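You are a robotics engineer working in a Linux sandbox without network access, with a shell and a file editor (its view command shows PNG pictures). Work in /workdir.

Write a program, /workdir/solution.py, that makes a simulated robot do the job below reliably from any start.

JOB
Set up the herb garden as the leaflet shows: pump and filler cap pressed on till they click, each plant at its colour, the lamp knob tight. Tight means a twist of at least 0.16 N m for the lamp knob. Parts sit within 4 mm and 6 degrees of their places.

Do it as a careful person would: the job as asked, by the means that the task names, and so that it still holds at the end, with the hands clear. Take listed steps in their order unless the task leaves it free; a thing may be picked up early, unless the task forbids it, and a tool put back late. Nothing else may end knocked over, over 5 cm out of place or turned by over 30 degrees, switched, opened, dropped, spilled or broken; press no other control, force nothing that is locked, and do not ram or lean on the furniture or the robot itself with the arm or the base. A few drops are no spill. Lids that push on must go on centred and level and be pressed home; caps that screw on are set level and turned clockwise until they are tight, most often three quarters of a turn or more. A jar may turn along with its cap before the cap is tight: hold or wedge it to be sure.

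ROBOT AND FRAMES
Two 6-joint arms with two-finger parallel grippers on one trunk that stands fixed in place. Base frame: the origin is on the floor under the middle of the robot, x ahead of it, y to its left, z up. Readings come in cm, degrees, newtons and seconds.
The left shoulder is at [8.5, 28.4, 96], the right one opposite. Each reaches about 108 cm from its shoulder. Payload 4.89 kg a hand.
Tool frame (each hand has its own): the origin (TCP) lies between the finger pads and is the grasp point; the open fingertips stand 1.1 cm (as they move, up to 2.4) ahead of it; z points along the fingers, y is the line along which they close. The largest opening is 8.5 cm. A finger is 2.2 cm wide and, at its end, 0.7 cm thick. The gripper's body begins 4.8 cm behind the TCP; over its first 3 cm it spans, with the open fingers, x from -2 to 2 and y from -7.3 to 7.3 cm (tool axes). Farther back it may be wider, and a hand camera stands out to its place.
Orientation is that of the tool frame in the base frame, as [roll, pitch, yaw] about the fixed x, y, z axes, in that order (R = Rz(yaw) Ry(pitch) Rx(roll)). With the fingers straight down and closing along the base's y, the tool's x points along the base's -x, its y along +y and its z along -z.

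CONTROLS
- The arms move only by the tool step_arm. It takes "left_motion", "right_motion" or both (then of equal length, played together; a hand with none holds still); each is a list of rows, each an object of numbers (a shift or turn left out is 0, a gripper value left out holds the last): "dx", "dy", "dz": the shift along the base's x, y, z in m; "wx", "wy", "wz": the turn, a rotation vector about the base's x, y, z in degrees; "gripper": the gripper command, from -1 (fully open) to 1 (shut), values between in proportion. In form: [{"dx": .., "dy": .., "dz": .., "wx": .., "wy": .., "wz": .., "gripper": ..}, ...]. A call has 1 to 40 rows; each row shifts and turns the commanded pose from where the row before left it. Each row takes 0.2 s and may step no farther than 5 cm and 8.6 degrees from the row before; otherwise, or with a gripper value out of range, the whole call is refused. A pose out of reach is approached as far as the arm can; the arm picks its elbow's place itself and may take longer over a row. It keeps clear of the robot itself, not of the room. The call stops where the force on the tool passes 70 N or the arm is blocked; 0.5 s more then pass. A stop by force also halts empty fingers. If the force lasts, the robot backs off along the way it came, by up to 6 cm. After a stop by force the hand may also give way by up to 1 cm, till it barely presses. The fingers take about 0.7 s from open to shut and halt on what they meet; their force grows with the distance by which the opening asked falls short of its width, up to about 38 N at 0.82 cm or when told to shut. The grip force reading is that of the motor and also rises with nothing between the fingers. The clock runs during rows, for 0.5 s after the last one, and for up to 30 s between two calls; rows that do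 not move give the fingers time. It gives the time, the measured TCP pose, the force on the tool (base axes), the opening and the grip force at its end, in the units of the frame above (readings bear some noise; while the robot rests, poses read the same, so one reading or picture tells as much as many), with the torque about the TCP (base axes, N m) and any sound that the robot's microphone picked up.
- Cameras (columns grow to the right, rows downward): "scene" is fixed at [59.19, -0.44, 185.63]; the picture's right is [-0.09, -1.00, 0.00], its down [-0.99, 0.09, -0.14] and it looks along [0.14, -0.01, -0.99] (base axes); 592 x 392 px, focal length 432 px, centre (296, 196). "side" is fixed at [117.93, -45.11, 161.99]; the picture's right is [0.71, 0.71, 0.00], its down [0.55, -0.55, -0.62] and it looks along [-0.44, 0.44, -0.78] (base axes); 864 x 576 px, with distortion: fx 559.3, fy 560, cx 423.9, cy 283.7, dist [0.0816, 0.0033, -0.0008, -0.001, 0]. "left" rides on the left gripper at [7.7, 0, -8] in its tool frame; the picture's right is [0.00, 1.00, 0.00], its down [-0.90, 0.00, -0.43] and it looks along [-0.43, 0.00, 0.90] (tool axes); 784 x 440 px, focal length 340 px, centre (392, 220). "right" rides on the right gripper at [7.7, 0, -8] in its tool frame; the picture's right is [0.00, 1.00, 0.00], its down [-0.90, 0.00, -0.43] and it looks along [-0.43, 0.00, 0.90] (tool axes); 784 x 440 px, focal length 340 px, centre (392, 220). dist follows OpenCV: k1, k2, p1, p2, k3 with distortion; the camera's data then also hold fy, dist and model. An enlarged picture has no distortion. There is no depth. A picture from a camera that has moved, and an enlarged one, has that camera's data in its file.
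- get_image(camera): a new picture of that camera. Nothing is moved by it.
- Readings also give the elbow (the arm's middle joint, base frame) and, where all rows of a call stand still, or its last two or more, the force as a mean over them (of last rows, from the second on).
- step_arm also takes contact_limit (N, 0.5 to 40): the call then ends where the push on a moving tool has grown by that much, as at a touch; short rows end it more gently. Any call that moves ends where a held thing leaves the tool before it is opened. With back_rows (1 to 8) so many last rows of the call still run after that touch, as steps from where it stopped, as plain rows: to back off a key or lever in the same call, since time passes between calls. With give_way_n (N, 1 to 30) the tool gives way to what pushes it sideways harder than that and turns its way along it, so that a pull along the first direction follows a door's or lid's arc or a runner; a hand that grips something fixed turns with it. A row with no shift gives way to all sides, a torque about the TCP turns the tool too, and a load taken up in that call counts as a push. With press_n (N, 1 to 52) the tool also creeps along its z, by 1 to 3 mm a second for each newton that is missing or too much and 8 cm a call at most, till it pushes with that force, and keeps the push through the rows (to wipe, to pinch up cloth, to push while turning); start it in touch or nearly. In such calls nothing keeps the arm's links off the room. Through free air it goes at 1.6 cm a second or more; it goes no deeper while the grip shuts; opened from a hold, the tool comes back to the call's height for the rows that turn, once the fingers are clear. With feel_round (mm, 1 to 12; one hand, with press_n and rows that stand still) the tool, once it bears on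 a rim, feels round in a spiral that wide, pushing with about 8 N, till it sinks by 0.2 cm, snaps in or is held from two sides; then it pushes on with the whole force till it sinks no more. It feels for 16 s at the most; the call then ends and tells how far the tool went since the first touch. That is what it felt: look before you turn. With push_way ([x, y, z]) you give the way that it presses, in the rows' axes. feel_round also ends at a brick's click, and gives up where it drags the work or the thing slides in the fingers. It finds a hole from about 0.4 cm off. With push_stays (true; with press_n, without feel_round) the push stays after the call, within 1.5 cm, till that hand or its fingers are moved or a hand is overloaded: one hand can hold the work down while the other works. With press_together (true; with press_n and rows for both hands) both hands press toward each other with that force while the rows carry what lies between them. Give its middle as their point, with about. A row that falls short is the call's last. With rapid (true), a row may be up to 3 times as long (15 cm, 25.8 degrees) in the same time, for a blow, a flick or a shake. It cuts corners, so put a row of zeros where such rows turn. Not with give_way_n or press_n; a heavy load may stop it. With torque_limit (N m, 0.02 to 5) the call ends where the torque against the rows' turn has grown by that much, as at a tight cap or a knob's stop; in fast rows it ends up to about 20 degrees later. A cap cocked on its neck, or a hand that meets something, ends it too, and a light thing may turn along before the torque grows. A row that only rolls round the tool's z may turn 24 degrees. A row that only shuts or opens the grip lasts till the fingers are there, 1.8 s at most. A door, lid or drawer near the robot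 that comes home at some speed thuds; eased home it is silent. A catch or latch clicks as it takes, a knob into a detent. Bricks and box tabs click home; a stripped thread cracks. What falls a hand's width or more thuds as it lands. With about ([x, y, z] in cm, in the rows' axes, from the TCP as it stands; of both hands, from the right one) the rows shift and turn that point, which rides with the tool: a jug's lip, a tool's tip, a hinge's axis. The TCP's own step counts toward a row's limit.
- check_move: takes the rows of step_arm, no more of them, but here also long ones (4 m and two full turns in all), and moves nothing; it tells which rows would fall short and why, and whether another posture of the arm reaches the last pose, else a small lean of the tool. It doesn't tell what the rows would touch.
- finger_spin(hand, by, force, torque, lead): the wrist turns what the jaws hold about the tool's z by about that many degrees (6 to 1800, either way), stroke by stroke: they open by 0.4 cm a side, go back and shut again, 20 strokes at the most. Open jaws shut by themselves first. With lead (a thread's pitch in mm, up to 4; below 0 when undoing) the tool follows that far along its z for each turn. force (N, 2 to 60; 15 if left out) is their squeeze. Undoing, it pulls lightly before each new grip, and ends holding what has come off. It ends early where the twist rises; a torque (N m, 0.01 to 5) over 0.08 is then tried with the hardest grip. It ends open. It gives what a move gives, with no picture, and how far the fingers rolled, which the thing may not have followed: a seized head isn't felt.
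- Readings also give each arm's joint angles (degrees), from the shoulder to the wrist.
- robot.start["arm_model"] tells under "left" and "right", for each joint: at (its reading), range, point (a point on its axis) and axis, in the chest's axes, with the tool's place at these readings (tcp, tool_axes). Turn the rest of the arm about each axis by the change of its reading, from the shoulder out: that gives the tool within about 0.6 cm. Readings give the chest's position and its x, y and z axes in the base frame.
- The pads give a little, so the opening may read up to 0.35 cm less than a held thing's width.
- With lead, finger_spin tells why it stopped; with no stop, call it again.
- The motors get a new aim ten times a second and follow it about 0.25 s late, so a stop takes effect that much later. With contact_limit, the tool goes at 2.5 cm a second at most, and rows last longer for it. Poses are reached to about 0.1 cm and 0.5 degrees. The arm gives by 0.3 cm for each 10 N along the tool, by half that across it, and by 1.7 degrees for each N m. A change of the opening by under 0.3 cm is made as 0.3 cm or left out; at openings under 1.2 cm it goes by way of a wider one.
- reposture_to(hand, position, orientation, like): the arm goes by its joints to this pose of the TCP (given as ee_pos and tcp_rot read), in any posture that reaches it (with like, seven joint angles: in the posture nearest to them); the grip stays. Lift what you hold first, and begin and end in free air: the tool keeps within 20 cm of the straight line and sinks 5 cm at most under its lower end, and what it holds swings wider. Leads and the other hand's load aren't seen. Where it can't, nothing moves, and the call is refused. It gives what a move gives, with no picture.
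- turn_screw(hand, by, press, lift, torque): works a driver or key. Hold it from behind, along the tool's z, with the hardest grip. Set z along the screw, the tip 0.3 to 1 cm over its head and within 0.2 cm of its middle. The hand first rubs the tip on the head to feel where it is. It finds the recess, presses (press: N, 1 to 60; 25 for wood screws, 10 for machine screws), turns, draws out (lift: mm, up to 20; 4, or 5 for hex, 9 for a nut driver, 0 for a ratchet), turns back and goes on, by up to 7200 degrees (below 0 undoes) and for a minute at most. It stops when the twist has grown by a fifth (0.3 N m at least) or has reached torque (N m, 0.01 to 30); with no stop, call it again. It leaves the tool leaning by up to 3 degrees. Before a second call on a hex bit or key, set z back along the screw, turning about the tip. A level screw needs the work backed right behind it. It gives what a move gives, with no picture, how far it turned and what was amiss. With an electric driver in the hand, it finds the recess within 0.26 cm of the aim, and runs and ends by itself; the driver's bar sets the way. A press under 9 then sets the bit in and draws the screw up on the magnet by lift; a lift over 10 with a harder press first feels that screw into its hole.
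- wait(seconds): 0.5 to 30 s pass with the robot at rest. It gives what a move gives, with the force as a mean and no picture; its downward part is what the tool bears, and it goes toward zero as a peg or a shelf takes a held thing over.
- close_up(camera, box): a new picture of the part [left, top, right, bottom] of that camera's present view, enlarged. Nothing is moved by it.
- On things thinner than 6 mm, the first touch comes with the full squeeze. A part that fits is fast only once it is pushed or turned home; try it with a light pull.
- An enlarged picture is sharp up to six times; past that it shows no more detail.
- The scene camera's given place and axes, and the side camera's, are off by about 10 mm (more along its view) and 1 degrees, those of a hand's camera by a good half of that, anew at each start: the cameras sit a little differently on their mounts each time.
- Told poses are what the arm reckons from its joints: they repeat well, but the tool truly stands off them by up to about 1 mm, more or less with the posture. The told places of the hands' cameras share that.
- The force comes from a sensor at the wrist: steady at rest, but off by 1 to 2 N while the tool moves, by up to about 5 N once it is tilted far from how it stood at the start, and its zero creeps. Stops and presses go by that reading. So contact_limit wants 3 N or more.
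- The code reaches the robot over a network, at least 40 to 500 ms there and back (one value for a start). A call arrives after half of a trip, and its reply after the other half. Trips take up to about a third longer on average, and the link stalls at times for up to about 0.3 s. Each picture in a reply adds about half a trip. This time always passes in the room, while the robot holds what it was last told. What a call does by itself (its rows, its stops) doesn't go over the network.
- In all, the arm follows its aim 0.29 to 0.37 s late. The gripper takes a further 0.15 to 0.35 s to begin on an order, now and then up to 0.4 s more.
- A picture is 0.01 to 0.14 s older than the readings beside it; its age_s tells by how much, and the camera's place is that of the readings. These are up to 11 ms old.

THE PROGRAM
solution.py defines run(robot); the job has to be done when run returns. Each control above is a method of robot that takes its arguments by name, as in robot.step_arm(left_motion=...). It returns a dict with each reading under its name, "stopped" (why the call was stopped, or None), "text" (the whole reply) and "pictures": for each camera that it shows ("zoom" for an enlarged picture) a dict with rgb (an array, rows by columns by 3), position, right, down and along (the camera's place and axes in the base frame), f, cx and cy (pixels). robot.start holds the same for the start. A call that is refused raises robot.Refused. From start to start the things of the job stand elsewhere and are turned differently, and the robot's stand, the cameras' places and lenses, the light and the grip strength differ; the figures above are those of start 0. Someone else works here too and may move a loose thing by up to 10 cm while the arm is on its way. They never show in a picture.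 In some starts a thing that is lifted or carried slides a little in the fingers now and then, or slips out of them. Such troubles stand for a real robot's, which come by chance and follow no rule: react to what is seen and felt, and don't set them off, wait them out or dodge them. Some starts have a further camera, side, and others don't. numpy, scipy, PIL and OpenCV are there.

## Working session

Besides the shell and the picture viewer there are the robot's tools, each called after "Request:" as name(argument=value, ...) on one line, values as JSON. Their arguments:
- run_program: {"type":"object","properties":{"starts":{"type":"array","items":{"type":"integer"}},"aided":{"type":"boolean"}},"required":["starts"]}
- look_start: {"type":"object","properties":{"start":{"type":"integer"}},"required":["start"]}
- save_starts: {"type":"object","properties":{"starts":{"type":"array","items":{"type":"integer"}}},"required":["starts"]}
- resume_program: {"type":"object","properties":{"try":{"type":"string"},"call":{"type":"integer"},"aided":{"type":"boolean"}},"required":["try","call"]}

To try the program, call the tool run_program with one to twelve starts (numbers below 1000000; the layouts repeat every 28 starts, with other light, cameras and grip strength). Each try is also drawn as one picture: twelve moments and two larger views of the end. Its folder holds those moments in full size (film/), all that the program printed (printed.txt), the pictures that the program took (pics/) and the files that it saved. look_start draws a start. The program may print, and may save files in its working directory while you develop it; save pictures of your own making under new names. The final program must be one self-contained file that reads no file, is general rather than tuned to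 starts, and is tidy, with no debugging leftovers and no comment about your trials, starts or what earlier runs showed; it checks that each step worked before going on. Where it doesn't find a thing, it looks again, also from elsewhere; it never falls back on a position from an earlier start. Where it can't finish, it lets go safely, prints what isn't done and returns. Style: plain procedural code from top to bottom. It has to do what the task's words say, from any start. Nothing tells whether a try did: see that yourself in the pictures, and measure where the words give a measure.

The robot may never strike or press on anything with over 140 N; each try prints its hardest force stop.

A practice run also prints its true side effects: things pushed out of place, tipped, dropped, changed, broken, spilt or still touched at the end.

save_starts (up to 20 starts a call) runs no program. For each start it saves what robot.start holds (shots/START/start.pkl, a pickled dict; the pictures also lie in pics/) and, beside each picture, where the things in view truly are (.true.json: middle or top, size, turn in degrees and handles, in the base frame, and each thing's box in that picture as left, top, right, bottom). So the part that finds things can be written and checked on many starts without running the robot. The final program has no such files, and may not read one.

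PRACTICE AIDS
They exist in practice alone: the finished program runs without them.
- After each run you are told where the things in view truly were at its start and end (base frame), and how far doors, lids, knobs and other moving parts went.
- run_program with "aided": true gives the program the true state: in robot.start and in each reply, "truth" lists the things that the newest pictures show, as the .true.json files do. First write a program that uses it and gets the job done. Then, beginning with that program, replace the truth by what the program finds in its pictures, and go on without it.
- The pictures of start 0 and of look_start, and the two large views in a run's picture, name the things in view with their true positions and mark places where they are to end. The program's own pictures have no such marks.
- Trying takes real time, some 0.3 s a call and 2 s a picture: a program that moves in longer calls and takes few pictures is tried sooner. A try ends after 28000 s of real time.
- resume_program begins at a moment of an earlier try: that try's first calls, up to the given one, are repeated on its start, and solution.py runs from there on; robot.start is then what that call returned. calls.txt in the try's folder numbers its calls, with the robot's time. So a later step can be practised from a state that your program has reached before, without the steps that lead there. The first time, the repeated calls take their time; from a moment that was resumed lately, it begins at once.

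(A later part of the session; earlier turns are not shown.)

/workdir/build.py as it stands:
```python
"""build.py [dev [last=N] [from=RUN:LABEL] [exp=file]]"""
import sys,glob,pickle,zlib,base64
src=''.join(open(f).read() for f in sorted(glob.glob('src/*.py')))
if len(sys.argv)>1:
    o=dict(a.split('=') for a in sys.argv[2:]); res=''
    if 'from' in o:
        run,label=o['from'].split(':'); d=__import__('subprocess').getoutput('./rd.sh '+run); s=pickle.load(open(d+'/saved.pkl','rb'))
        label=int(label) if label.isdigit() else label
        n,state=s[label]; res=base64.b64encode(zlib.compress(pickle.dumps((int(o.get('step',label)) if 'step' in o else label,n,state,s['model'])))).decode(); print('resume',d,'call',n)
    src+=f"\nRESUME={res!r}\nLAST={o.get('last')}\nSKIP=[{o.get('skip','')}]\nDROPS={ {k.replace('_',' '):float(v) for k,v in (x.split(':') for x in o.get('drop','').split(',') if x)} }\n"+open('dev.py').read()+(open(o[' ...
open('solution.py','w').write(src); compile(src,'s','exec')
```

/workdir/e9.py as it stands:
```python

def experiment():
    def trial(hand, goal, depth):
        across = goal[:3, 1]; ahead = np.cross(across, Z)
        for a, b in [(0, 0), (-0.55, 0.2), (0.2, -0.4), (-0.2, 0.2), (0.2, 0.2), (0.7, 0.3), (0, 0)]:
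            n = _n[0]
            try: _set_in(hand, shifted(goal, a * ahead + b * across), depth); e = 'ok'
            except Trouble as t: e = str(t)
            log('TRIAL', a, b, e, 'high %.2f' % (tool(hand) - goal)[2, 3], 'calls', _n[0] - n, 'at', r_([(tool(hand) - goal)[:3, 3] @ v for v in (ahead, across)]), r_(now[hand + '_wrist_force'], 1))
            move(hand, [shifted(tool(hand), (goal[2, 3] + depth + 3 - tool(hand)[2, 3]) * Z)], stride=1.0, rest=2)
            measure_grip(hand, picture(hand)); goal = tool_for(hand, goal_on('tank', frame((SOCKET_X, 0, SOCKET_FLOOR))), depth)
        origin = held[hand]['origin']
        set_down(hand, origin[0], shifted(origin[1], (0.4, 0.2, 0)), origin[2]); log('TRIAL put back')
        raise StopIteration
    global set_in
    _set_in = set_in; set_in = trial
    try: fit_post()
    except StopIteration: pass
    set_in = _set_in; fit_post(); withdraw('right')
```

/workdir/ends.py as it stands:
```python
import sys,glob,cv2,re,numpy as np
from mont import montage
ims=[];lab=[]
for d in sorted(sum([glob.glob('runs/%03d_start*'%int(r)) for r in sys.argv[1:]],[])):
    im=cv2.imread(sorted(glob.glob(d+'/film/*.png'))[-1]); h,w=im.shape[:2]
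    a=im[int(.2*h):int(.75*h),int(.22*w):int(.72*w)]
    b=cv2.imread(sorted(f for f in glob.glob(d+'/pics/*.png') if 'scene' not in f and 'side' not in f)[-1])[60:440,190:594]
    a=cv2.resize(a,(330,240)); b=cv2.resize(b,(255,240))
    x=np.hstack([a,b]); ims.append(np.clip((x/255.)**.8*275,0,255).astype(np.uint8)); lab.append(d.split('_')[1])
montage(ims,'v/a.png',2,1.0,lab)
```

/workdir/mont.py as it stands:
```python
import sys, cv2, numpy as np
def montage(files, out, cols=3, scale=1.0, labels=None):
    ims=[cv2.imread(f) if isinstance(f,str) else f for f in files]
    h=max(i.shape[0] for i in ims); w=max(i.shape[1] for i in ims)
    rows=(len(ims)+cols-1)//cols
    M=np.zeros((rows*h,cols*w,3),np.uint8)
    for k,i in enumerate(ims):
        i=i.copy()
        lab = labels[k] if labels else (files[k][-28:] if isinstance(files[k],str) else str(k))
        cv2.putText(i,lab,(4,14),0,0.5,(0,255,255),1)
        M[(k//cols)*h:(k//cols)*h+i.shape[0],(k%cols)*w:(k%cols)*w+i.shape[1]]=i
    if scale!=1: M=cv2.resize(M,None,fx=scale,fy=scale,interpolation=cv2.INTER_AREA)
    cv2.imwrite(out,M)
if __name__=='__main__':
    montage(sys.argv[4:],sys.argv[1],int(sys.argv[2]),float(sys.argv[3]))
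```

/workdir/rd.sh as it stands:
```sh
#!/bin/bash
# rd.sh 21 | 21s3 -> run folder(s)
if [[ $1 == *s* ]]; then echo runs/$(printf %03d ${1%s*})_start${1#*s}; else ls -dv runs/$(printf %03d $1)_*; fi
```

```bash
cd /workdir && d=$(ls -d runs/051*); grep "TRIAL\|PRINT\|HOLD\|INSTALLED\|Error" $d/log.txt | cut -c1-120; grep "lower: " $d/log.txt | awk '{printf "%s ", $NF}'; python3 build.py dev from=48s82:8 exp=e9.py
```

```text
[433 10]   HOLD post 102.59 -32.35 88.28 y-52 l40 slack 1.8 w 1.41
[450 40] TRIAL 0 0 ok high -0.16 calls 14 at 0.38 -0.07 -1.0 0.5 0.7
[511 139] TRIAL -0.55 0.2 ok high -0.17 calls 59 at 0.46 -0.07 -1.9 0.7 0.9
[524 170] TRIAL 0.2 -0.4 ok high -0.16 calls 11 at 0.23 -0.00 -2.3 1.1 1.0
[558 230] TRIAL -0.2 0.2 ok high -0.17 calls 32 at 0.51 0.08 -0.2 0.8 0.9
[568 258] TRIAL 0.2 0.2 ok high -0.17 calls 8 at 0.22 -0.07 -2.5 1.2 0.9
[601 311] TRIAL 0.7 0.3 ok high -0.18 calls 31 at 0.65 -0.07 -0.8 -0.8 -5.5
[617 337] TRIAL 0 0 ok high 0.37 calls 14 at 0.23 -0.06 -0.6 -0.5 -3.2
[640 369] TRIAL put back
[651 378]   HOLD post 102.58 -32.12 88.27 y-52 l40 slack 1.6 w 1.41
[671 410] INSTALLED post -0.03 0.12 0.00 1.00
3.94 3.94 3.93 3.95 -0.16 3.92 3.95 3.94 3.92 3.92 3.93 3.92 3.92 3.93 3.92 3.93 3.94 3.90 3.94 3.94 3.91 3.93 3.93 3.92 -0.17 3.93 3.96 3.94 -0.15 3.92 3.94 3.93 3.91 3.92 3.94 3.94 3.92 3.92 3.95 -0.17 3.71 3.93 -0.17 3.96 3.92 3.94 3.96 3.95 3.76 3.93 3.95 3.94 0.50 3.86 3.87 3.90 3.92 0.37 3.19 3.17 3.18 3.18 3.17 -0.01 3.97 3.97 3.95 3.96 -0.12 resume runs/048_start82 call 296
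```

Request:
resume_program(try="048_start82", call=296, aided=true)

```text
start 82: the program ran to its end; ended at 1028 s after 144 calls; force stops 0; side effects: none; picture: runs/052_start82/film.png
truly, at the start (base frame, cm): garden tank middle [90.7, 5.1, 78.1], turned -83.0 degrees; planting deck middle [71.9, 1.0, 75.1], turned -90.0 degrees; grow basket middle [65.3, 37.0, 76.9], turned -86.0 degrees; purple basil seedling middle [92.7, 40.8, 78.8], turned -88.0 degrees; grow basket middle [65.7, 30.8, 76.9], turned -86.0 degrees; purple basil seedling middle [87.0, 28.1, 78.8], turned -38.0 degrees; grow basket middle [66.1, 24.6, 76.9], turned -86.0 degrees; rosemary seedling middle [93.2, 28.4, 79.9], turned 12.0 degrees; grow basket middle [71.5, 37.4, 76.9], turned -86.0 degrees; rosemary seedling middle [86.8, 34.3, 79.9], turned 62.0 degrees; grow basket middle [71.9, 31.2, 76.9], turned -86.0 degrees; seed plug middle [86.5, 40.5, 77.2], turned 112.0 degrees; grow basket middle [72.3, 25.0, 76.9], turned -86.0 degrees; seed plug middle [93.0, 34.6, 77.2], turned 162.0 degrees; clear dome middle [101.2, -16.3, 75.8], turned -76.0 degrees; clear dome middle [95.9, -25.3, 75.8], turned -116.0 degrees
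truly, at the end (base frame, cm): garden tank middle [75.1, -1.7, 78.1], turned -90.0 degrees; planting deck middle [73.4, -1.7, 82.5], turned -90.0 degrees; grow basket middle [69.9, 4.0, 80.5], turned -90.0 degrees; purple basil seedling middle [77.0, 4.0, 82.8], turned -2.0 degrees; grow basket middle [69.9, -7.5, 80.5], turned -48.0 degrees; purple basil seedling middle [70.0, -7.5, 82.8], turned -47.0 degrees; grow basket middle [73.4, -13.3, 80.5], turned -135.0 degrees; rosemary seedling middle [76.9, -7.5, 83.9], turned 10.0 degrees; grow basket middle [73.4, 9.7, 80.5], turned 0.0 degrees; rosemary seedling middle [69.9, 4.0, 83.9], turned 60.0 degrees; grow basket middle [77.1, 4.0, 80.5], turned -44.0 degrees; seed plug middle [73.5, -13.3, 81.2], turned 110.0 degrees; grow basket middle [77.0, -7.6, 80.5], turned -31.0 degrees; seed plug middle [73.5, 9.7, 81.2], turned 160.0 degrees; clear dome middle [73.4, 9.6, 83.8], turned -136.0 degrees; clear dome middle [73.4, -13.2, 83.8], turned -117.0 degrees
```

```bash
cd /workdir && python3 build.py; d=$(ls -d runs/052*); grep "TRIAL\|PRINT\|HOLD\|INSTALLED\|Error" $d/log.txt | cut -c1-120; grep "lower: " $d/log.txt | awk '{printf "%s ", $NF}'
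```

```text
[306 9]   HOLD post 85.40 -40.42 90.02 y-3 l25 slack 1.0 w 2.0
[311 23] TRIAL 0 0 ok high -0.09 calls 2 at 0.07 -0.00 2.0 0.6 -1.2
[327 48] TRIAL -0.55 0.2 ok high -0.10 calls 14 at -0.14 0.17 0.1 0.2 -0.5
[349 79] TRIAL 0.2 -0.4 ok high -0.10 calls 20 at -0.09 0.03 1.6 1.3 -0.1
[365 104] TRIAL -0.2 0.2 ok high -0.13 calls 14 at 0.17 0.14 0.3 0.9 -1.3
[372 118] TRIAL 0.2 0.2 ok high -0.10 calls 5 at -0.11 0.19 1.5 0.2 -0.4
[403 153] TRIAL 0.7 0.3 ok high -0.10 calls 29 at -0.03 0.28 0.5 0.2 0.3
[407 163] TRIAL 0 0 ok high -0.12 calls 2 at 0.04 0.09 0.7 1.1 0.5
[418 177] TRIAL put back
[428 183]   HOLD post 85.66 -40.26 90.05 y-3 l25 slack 1.2 w 2.0
[439 200] INSTALLED post -0.08 0.05 0.00 1.00
-0.09 4.01 4.01 3.99 4.00 -0.10 4.00 4.01 4.00 3.84 3.99 3.97 -0.10 4.01 4.00 4.01 4.02 -0.13 3.83 -0.10 4.01 3.99 3.98 4.02 3.99 3.82 3.99 3.96 4.00 -0.10 -0.12 3.19 0.00 3.90 -0.12 
```

```bash
cd /workdir && python3 build.py && python3 lint.py && cp solution.py final_v6.py && diff final_v5.py solution.py; awk 'length>120' solution.py | wc -l
```

```text
unused top ['run']
disc unused set() undefined {'y', 'x'} shadows set()
slab unused set() undefined {'y', 'corner', 'x'} shadows set()
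1045c1045,1047
<     ups = [height + bearing * np.cos(np.radians(lean)) + 1.1 * np.sin(np.radians(lean)) for lean in leans]
---
>     # Leaned far, the hand takes the post lower down, or its foot would lie outside the camera's picture.
>     ups = [min(height + bearing * np.cos(lean) + 1.1 * np.sin(lean), 8.2 / max(np.sin(lean), 0.1))
>            for lean in np.radians(leans)]
1196c1198
<     if not move(hand, way, stride=0.12, contact_limit=force)["stopped"]:
---
>     if not move(hand, way, stride=max(0.12, height / 32), contact_limit=force)["stopped"]:
1200a1203,1214
> def lower_in(hand, goal, height):
>     """Lower the part into a hole. The post's foot would stick if it were dragged over a rim, so it taps round."""
>     if held[hand]["name"] != "post" or height < 3:
>         return lower(hand, goal, height)
>     for ahead, aside in sorted(itertools.product(range(-3, 4), range(-1, 2)), key=np.linalg.norm):
>         high = lower(hand, shifted(goal, 0.35 * (ahead * np.cross(goal[:3, 1], Z) + aside * goal[:3, 1])), height, 8)
>         if high < height - 1.5:
>             return high
>         move(hand, [shifted(tool(hand), 0.8 * Z)])
>     raise Trouble("it did not go in")
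> 
> 
1227c1241
<     if lower(hand, goal, max(depth, 0) + 1.2) > 0.6 * depth > 1:
---
>     if lower_in(hand, goal, max(depth, 0) + 1.2) > 0.6 * depth > 1:
1395c1409
<     if lower(hand, goal, depth + 0.6) > 0.4:
---
>     if lower_in(hand, goal, depth + 0.6) > 0.4:
0
```

Request:
run_program(starts=[160,149,87,108,89,92,90,88])

```text
start 160: the program ran to its end; ended at 1073 s after 377 calls; force stops 0; side effects: none; picture: runs/053_start160/film.png
truly, at the start (base frame, cm): garden tank middle [88.5, 4.5, 78.1], turned -92.0 degrees; planting deck middle [70.2, 4.8, 75.1], turned -94.0 degrees; grow basket middle [67.8, 43.7, 76.9], turned -75.0 degrees; purple basil seedling middle [98.3, 42.0, 78.8], turned -112.0 degrees; grow basket middle [69.4, 37.7, 76.9], turned -75.0 degrees; purple basil seedling middle [87.9, 32.8, 78.8], turned -62.0 degrees; grow basket middle [71.0, 31.7, 76.9], turned -75.0 degrees; rosemary seedling middle [93.7, 30.5, 79.9], turned -12.0 degrees; grow basket middle [73.8, 45.3, 76.9], turned -75.0 degrees; rosemary seedling middle [90.2, 38.6, 79.9], turned 38.0 degrees; grow basket middle [75.4, 39.3, 76.9], turned -75.0 degrees; seed plug middle [92.5, 44.3, 77.2], turned 88.0 degrees; grow basket middle [77.0, 33.3, 76.9], turned -75.0 degrees; seed plug middle [96.0, 36.3, 77.2], turned 138.0 degrees; clear dome middle [87.5, -15.7, 75.8], turned -67.0 degrees; clear dome middle [96.5, -19.7, 75.8], turned -73.0 degrees
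truly, at the end (base frame, cm): garden tank middle [74.7, -1.1, 78.1], turned -91.0 degrees; planting deck middle [73.0, -1.2, 82.5], turned -91.0 degrees; grow basket middle [69.5, 4.7, 80.5], turned -75.0 degrees; purple basil seedling middle [76.6, 4.7, 82.8], turned 179.0 degrees; grow basket middle [69.4, -6.9, 80.5], turned -50.0 degrees; purple basil seedling middle [69.4, -6.9, 82.8], turned -33.0 degrees; grow basket middle [73.0, -12.6, 80.5], turned -135.0 degrees; rosemary seedling middle [76.5, -7.0, 83.9], turned -19.0 degrees; grow basket middle [73.2, 10.4, 80.5], turned 15.0 degrees; rosemary seedling middle [69.4, 4.7, 83.9], turned 29.0 degrees; grow basket middle [76.7, 4.6, 80.5], turned -46.0 degrees; seed plug middle [73.0, -12.7, 81.2], turned 94.0 degrees; grow basket middle [76.6, -7.0, 80.5], turned -32.0 degrees; seed plug middle [73.2, 10.4, 81.2], turned 144.0 degrees; clear dome middle [73.2, 10.3, 83.8], turned -69.0 degrees; clear dome middle [72.9, -12.6, 83.8], turned -74.0 degrees
deck: the fingers did not close on the deck
The herb garden is set up.

start 149: the program ran to its end; ended at 1191 s after 378 calls; force stops 0; side effects: none; picture: runs/053_start149/film.png
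truly, at the start (base frame, cm): garden tank middle [89.9, 3.4, 78.1], turned -90.0 degrees; planting deck middle [68.9, 9.3, 75.1], turned -89.0 degrees; grow basket middle [66.3, 42.2, 76.9], turned -67.0 degrees; purple basil seedling middle [93.6, 42.6, 78.8], turned -85.0 degrees; grow basket middle [68.7, 36.5, 76.9], turned -67.0 degrees; purple basil seedling middle [88.5, 29.8, 78.8], turned -35.0 degrees; grow basket middle [71.2, 30.8, 76.9], turned -67.0 degrees; rosemary seedling middle [94.7, 30.3, 79.9], turned 15.0 degrees; grow basket middle [72.0, 44.6, 76.9], turned -67.0 degrees; rosemary seedling middle [88.0, 35.9, 79.9], turned 65.0 degrees; grow basket middle [74.4, 38.9, 76.9], turned -67.0 degrees; seed plug middle [87.4, 42.1, 77.2], turned 115.0 degrees; grow basket middle [76.9, 33.2, 76.9], turned -67.0 degrees; seed plug middle [94.1, 36.5, 77.2], turned 165.0 degrees; clear dome middle [92.9, -16.2, 75.8], turned -107.0 degrees; clear dome middle [94.1, -26.1, 75.8], turned -104.0 degrees
truly, at the end (base frame, cm): garden tank middle [78.8, 9.6, 78.1], turned -82.0 degrees; planting deck middle [77.1, 9.4, 82.5], turned -82.0 degrees; grow basket middle [72.7, 14.7, 80.5], turned -66.0 degrees; purple basil seedling middle [79.9, 15.7, 82.8], turned -9.0 degrees; grow basket middle [74.4, 3.2, 80.5], turned -38.0 degrees; purple basil seedling middle [74.3, 3.1, 82.8], turned -24.0 degrees; grow basket middle [78.8, -2.1, 80.5], turned -128.0 degrees; rosemary seedling middle [81.4, 4.1, 83.9], turned 18.0 degrees; grow basket middle [75.6, 20.7, 80.5], turned -161.0 degrees; rosemary seedling middle [72.7, 14.7, 83.9], turned 68.0 degrees; grow basket middle [80.0, 15.7, 80.5], turned -40.0 degrees; seed plug middle [78.8, -2.2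, 81.2], turned 117.0 degrees; grow basket middle [81.5, 4.1, 80.5], turned -22.0 degrees; seed plug middle [75.6, 20.6, 81.2], turned 153.0 degrees; clear dome middle [75.6, 20.7, 83.8], turned -98.0 degrees; clear dome middle [78.8, -2.1, 83.8], turned -96.0 degrees
knob: the fingers did not close on the knob
The herb garden is set up.

start 87: the program ran to its end; ended at 1011 s after 354 calls; force stops 0; side effects: none; picture: runs/053_start87/film.png
truly, at the start (base frame, cm): garden tank middle [89.4, 5.1, 78.1], turned -90.0 degrees; planting deck middle [72.2, 1.0, 75.1], turned -91.0 degrees; grow basket middle [67.7, 37.4, 76.9], turned -64.0 degrees; purple basil seedling middle [95.8, 43.8, 78.8], turned -81.0 degrees; grow basket middle [70.3, 31.8, 76.9], turned -64.0 degrees; purple basil seedling middle [91.5, 30.6, 78.8], turned -31.0 degrees; grow basket middle [73.0, 26.2, 76.9], turned -64.0 degrees; rosemary seedling middle [97.6, 31.6, 79.9], turned 19.0 degrees; grow basket middle [73.2, 40.0, 76.9], turned -64.0 degrees; rosemary seedling middle [90.6, 36.8, 79.9], turned 69.0 degrees; grow basket middle [75.9, 34.5, 76.9], turned -64.0 degrees; seed plug middle [89.6, 42.9, 77.2], turned 119.0 degrees; grow basket middle [78.6, 28.9, 76.9], turned -64.0 degrees; seed plug middle [96.7, 37.7, 77.2], turned 169.0 degrees; clear dome middle [95.7, -17.4, 75.8], turned -81.0 degrees; clear dome middle [94.6, -29.8, 75.8], turned -108.0 degrees
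truly, at the end (base frame, cm): garden tank middle [75.3, -2.8, 78.1], turned -90.0 degrees; planting deck middle [73.7, -2.9, 82.5], turned -90.0 degrees; grow basket middle [70.0, 2.9, 80.5], turned -60.0 degrees; purple basil seedling middle [77.2, 2.9, 82.8], turned -2.0 degrees; grow basket middle [70.1, -8.7, 80.5], turned -46.0 degrees; purple basil seedling middle [70.1, -8.7, 82.8], turned -23.0 degrees; grow basket middle [73.7, -14.5, 80.5], turned -135.0 degrees; rosemary seedling middle [77.3, -8.6, 83.9], turned 10.0 degrees; grow basket middle [73.7, 8.6, 80.5], turned -150.0 degrees; rosemary seedling middle [70.0, 2.9, 83.9], turned 60.0 degrees; grow basket middle [77.2, 2.9, 80.5], turned -45.0 degrees; seed plug middle [73.6, -14.4, 81.2], turned 125.0 degrees; grow basket middle [77.3, -8.6, 80.5], turned -31.0 degrees; seed plug middle [73.7, 8.6, 81.2], turned 175.0 degrees; clear dome middle [73.7, -14.5, 83.8], turned -79.0 degrees; clear dome middle [73.8, 8.6, 83.8], turned -107.0 degrees
The herb garden is set up.

start 108: the program ran to its end; ended at 1049 s after 352 calls; force stops 0; side effects: none; picture: runs/053_start108/film.png
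truly, at the start (base frame, cm): garden tank middle [90.1, 3.8, 78.1], turned -84.0 degrees; planting deck middle [70.0, 2.5, 75.1], turned -88.0 degrees; grow basket middle [73.3, 41.6, 76.9], turned -118.0 degrees; purple basil seedling middle [95.0, 43.9, 78.8], turned -65.0 degrees; grow basket middle [70.4, 36.1, 76.9], turned -118.0 degrees; purple basil seedling middle [94.5, 30.0, 78.8], turned -15.0 degrees; grow basket middle [67.6, 30.6, 76.9], turned -118.0 degrees; rosemary seedling middle [100.2, 32.6, 79.9], turned 35.0 degrees; grow basket middle [78.8, 38.7, 76.9], turned -118.0 degrees; rosemary seedling middle [91.9, 35.6, 79.9], turned 85.0 degrees; grow basket middle [75.9, 33.2, 76.9], turned -118.0 degrees; seed plug middle [89.4, 41.3, 77.2], turned 135.0 degrees; grow basket middle [73.0, 27.7, 76.9], turned -118.0 degrees; seed plug middle [97.6, 38.2, 77.2], turned -175.0 degrees; clear dome middle [90.6, -16.5, 75.8], turned -104.0 degrees; clear dome middle [91.5, -23.9, 75.8], turned -111.0 degrees
truly, at the end (base frame, cm): garden tank middle [75.1, -1.2, 78.1], turned -89.0 degrees; planting deck middle [73.3, -1.3, 82.5], turned -89.0 degrees; grow basket middle [69.7, 4.5, 80.5], turned -119.0 degrees; purple basil seedling middle [77.0, 4.6, 82.8], turned 1.0 degrees; grow basket middle [69.8, -7.1, 80.5], turned -136.0 degrees; purple basil seedling middle [69.8, -7.1, 82.8], turned 32.0 degrees; grow basket middle [73.4, -12.7, 80.5], turned -45.0 degrees; rosemary seedling middle [76.9, -7.1, 83.9], turned 41.0 degrees; grow basket middle [73.2, 10.3, 80.5], turned 150.0 degrees; rosemary seedling middle [69.6, 4.5, 83.9], turned 90.0 degrees; grow basket middle [77.0, 4.6, 80.5], turned -136.0 degrees; seed plug middle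 [73.5, -12.8, 81.2], turned 140.0 degrees; grow basket middle [76.9, -7.0, 80.5], turned -150.0 degrees; seed plug middle [73.2, 10.3, 81.2], turned -170.0 degrees; clear dome middle [73.5, -12.7, 83.8], turned -74.0 degrees; clear dome middle [73.3, 10.4, 83.8], turned -110.0 degrees
The herb garden is set up.

start 89: the program ran to its end; ended at 1047 s after 368 calls; force stops 0; side effects: none; picture: runs/053_start89/film.png
truly, at the start (base frame, cm): garden tank middle [91.0, 4.0, 78.1], turned -91.0 degrees; planting deck middle [71.0, 3.1, 75.1], turned -85.0 degrees; grow basket middle [70.2, 36.8, 76.9], turned -94.0 degrees; purple basil seedling middle [92.4, 37.0, 78.8], turned -91.0 degrees; grow basket middle [69.7, 30.6, 76.9], turned -94.0 degrees; purple basil seedling middle [85.9, 24.8, 78.8], turned -41.0 degrees; grow basket middle [69.3, 24.4, 76.9], turned -94.0 degrees; rosemary seedling middle [92.1, 24.6, 79.9], turned 9.0 degrees; grow basket middle [76.4, 36.3, 76.9], turned -94.0 degrees; rosemary seedling middle [86.1, 31.0, 79.9], turned 59.0 degrees; grow basket middle [75.9, 30.2, 76.9], turned -94.0 degrees; seed plug middle [86.2, 37.2, 77.2], turned 109.0 degrees; grow basket middle [75.5, 24.0, 76.9], turned -94.0 degrees; seed plug middle [92.3, 30.8, 77.2], turned 159.0 degrees; clear dome middle [92.9, -17.9, 75.8], turned -105.0 degrees; clear dome middle [92.9, -26.0, 75.8], turned -100.0 degrees
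truly, at the end (base frame, cm): garden tank middle [73.7, 0.4, 78.1], turned -90.0 degrees; planting deck middle [72.0, 0.4, 82.5], turned -90.0 degrees; grow basket middle [68.4, 6.2, 80.5], turned -90.0 degrees; purple basil seedling middle [75.6, 6.2, 82.8], turned -4.0 degrees; grow basket middle [68.4, -5.4, 80.5], turned -139.0 degrees; purple basil seedling middle [68.3, -5.4, 82.8], turned -32.0 degrees; grow basket middle [72.0, -11.1, 80.5], turned -45.0 degrees; rosemary seedling middle [75.5, -5.4, 83.9], turned 11.0 degrees; grow basket middle [72.0, 11.9, 80.5], turned 179.0 degrees; rosemary seedling middle [68.4, 6.3, 83.9], turned 60.0 degrees; grow basket middle [75.6, 6.2, 80.5], turned -132.0 degrees; seed plug middle [72.0, -11.0, 81.2], turned 110.0 degrees; grow basket middle [75.6, -5.4, 80.5], turned -149.0 degrees; seed plug middle [72.1, 11.9, 81.2], turned 160.0 degrees; clear dome middle [72.0, -11.0, 83.8], turned -105.0 degrees; clear dome middle [72.0, 12.0, 83.8], turned -101.0 degrees
The herb garden is set up.

start 92: the program ran to its end; ended at 1080 s after 364 calls; force stops 0; side effects: none; picture: runs/053_start92/film.png
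truly, at the start (base frame, cm): garden tank middle [91.3, 5.0, 78.1], turned -85.0 degrees; planting deck middle [68.1, 3.9, 75.1], turned -90.0 degrees; grow basket middle [66.5, 42.7, 76.9], turned -91.0 degrees; purple basil seedling middle [92.9, 40.1, 78.8], turned -106.0 degrees; grow basket middle [66.4, 36.5, 76.9], turned -91.0 degrees; purple basil seedling middle [83.5, 30.0, 78.8], turned -56.0 degrees; grow basket middle [66.2, 30.3, 76.9], turned -91.0 degrees; rosemary seedling middle [89.4, 28.2, 79.9], turned -6.0 degrees; grow basket middle [72.7, 42.6, 76.9], turned -91.0 degrees; rosemary seedling middle [85.2, 35.9, 79.9], turned 44.0 degrees; grow basket middle [72.6, 36.4, 76.9], turned -91.0 degrees; seed plug middle [87.0, 41.9, 77.2], turned 94.0 degrees; grow basket middle [72.4, 30.2, 76.9], turned -91.0 degrees; seed plug middle [91.2, 34.2, 77.2], turned 144.0 degrees; clear dome middle [91.1, -18.3, 75.8], turned -109.0 degrees; clear dome middle [95.8, -27.5, 75.8], turned -103.0 degrees
truly, at the end (base frame, cm): garden tank middle [74.2, 0.0, 78.1], turned -90.0 degrees; planting deck middle [72.4, 0.0, 82.5], turned -90.0 degrees; grow basket middle [68.9, 5.8, 80.5], turned -90.0 degrees; purple basil seedling middle [76.0, 5.7, 82.8], turned -14.0 degrees; grow basket middle [68.9, -5.8, 80.5], turned -136.0 degrees; purple basil seedling middle [68.8, -5.9, 82.8], turned -48.0 degrees; grow basket middle [72.4, -11.5, 80.5], turned -46.0 degrees; rosemary seedling middle [75.9, -5.9, 83.9], turned -19.0 degrees; grow basket middle [72.4, 11.5, 80.5], turned 180.0 degrees; rosemary seedling middle [68.9, 5.8, 83.9], turned 30.0 degrees; grow basket middle [76.1, 5.7, 80.5], turned -135.0 degrees; seed plug middle [72.4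, -11.4, 81.2], turned 95.0 degrees; grow basket middle [76.0, -5.9, 80.5], turned -150.0 degrees; seed plug middle [72.5, 11.5, 81.2], turned 144.0 degrees; clear dome middle [72.4, -11.5, 83.8], turned -109.0 degrees; clear dome middle [72.5, 11.5, 83.8], turned -103.0 degrees
deck: the fingers did not close on the deck
The herb garden is set up.

start 90: the program ran to its end; ended at 1185 s after 378 calls; force stops 0; side effects: none; picture: runs/053_start90/film.png
truly, at the start (base frame, cm): garden tank middle [90.3, 2.0, 78.1], turned -91.0 degrees; planting deck middle [71.4, 5.5, 75.1], turned -95.0 degrees; grow basket middle [66.1, 40.5, 76.9], turned -83.0 degrees; purple basil seedling middle [93.9, 41.8, 78.8], turned -114.0 degrees; grow basket middle [66.9, 34.4, 76.9], turned -83.0 degrees; purple basil seedling middle [83.1, 33.1, 78.8], turned -64.0 degrees; grow basket middle [67.7, 28.2, 76.9], turned -83.0 degrees; rosemary seedling middle [88.8, 30.5, 79.9], turned -14.0 degrees; grow basket middle [72.3, 41.3, 76.9], turned -83.0 degrees; rosemary seedling middle [85.7, 38.7, 79.9], turned 36.0 degrees; grow basket middle [73.0, 35.1, 76.9], turned -83.0 degrees; seed plug middle [88.2, 44.3, 77.2], turned 86.0 degrees; grow basket middle [73.8, 29.0, 76.9], turned -83.0 degrees; seed plug middle [91.3, 36.1, 77.2], turned 136.0 degrees; clear dome middle [94.3, -17.8, 75.8], turned -75.0 degrees; clear dome middle [91.3, -30.2, 75.8], turned -66.0 degrees
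truly, at the end (base frame, cm): garden tank middle [74.7, -1.7, 78.1], turned -91.0 degrees; planting deck middle [73.1, -1.7, 82.5], turned -91.0 degrees; grow basket middle [69.5, 4.1, 80.5], turned -91.0 degrees; purple basil seedling middle [76.8, 4.0, 82.8], turned 174.0 degrees; grow basket middle [69.5, -7.5, 80.5], turned -47.0 degrees; purple basil seedling middle [69.6, -7.5, 82.8], turned -46.0 degrees; grow basket middle [73.0, -13.2, 80.5], turned -117.0 degrees; rosemary seedling middle [76.7, -7.5, 83.9], turned -19.0 degrees; grow basket middle [73.3, 9.8, 80.5], turned -1.0 degrees; rosemary seedling middle [69.4, 4.1, 83.9], turned 29.0 degrees; grow basket middle [76.9, 4.0, 80.5], turned -46.0 degrees; seed plug middle [72.9, -13.2, 81.2], turned 79.0 degrees; grow basket middle [76.7, -7.5, 80.5], turned -31.0 degrees; seed plug middle [73.2, 9.8, 81.2], turned 116.0 degrees; clear dome middle [73.0, -13.1, 83.8], turned -75.0 degrees; clear dome middle [73.3, 9.8, 83.8], turned -67.0 degrees
knob: the fingers did not close on the knob
knob: the right hand has no room or reach to grip the knob
The herb garden is set up.

start 88: the program ran to its end; ended at 1067 s after 372 calls; force stops 0; side effects: none; picture: runs/053_start88/film.png
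truly, at the start (base frame, cm): garden tank middle [93.0, 3.8, 78.1], turned -85.0 degrees; planting deck middle [73.1, 1.3, 75.1], turned -96.0 degrees; grow basket middle [65.7, 36.4, 76.9], turned -85.0 degrees; purple basil seedling middle [89.9, 41.3, 78.8], turned -83.0 degrees; grow basket middle [66.2, 30.2, 76.9], turned -85.0 degrees; purple basil seedling middle [85.3, 28.3, 78.8], turned -33.0 degrees; grow basket middle [66.7, 24.0, 76.9], turned -85.0 degrees; rosemary seedling middle [91.5, 29.0, 79.9], turned 17.0 degrees; grow basket middle [71.8, 36.9, 76.9], turned -85.0 degrees; rosemary seedling middle [84.5, 34.4, 79.9], turned 67.0 degrees; grow basket middle [72.4, 30.7, 76.9], turned -85.0 degrees; seed plug middle [83.8, 40.6, 77.2], turned 117.0 degrees; grow basket middle [72.9, 24.5, 76.9], turned -85.0 degrees; seed plug middle [90.7, 35.2, 77.2], turned 167.0 degrees; clear dome middle [94.2, -16.0, 75.8], turned -80.0 degrees; clear dome middle [93.0, -25.4, 75.8], turned -115.0 degrees
truly, at the end (base frame, cm): garden tank middle [74.5, -0.4, 78.1], turned -90.0 degrees; planting deck middle [72.8, -0.5, 82.5], turned -90.0 degrees; grow basket middle [69.1, 5.2, 80.5], turned -90.0 degrees; purple basil seedling middle [76.3, 5.2, 82.8], turned 0.0 degrees; grow basket middle [69.3, -6.3, 80.5], turned -48.0 degrees; purple basil seedling middle [69.2, -6.4, 82.8], turned -28.0 degrees; grow basket middle [72.9, -12.1, 80.5], turned -135.0 degrees; rosemary seedling middle [76.4, -6.5, 83.9], turned 11.0 degrees; grow basket middle [72.7, 11.0, 80.5], turned 180.0 degrees; rosemary seedling middle [69.0, 5.2, 83.9], turned 60.0 degrees; grow basket middle [76.3, 5.2, 80.5], turned -44.0 degrees; seed plug middle [72.9, -12.1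, 81.2], turned 110.0 degrees; grow basket middle [76.4, -6.4, 80.5], turned -30.0 degrees; seed plug middle [72.7, 11.0, 81.2], turned 146.0 degrees; clear dome middle [72.7, 10.9, 83.8], turned -78.0 degrees; clear dome middle [72.9, -12.1, 83.8], turned -113.0 degrees
The herb garden is set up.
```

```bash
cd /workdir && python3 ends.py 53
```

```text
(no output)
```

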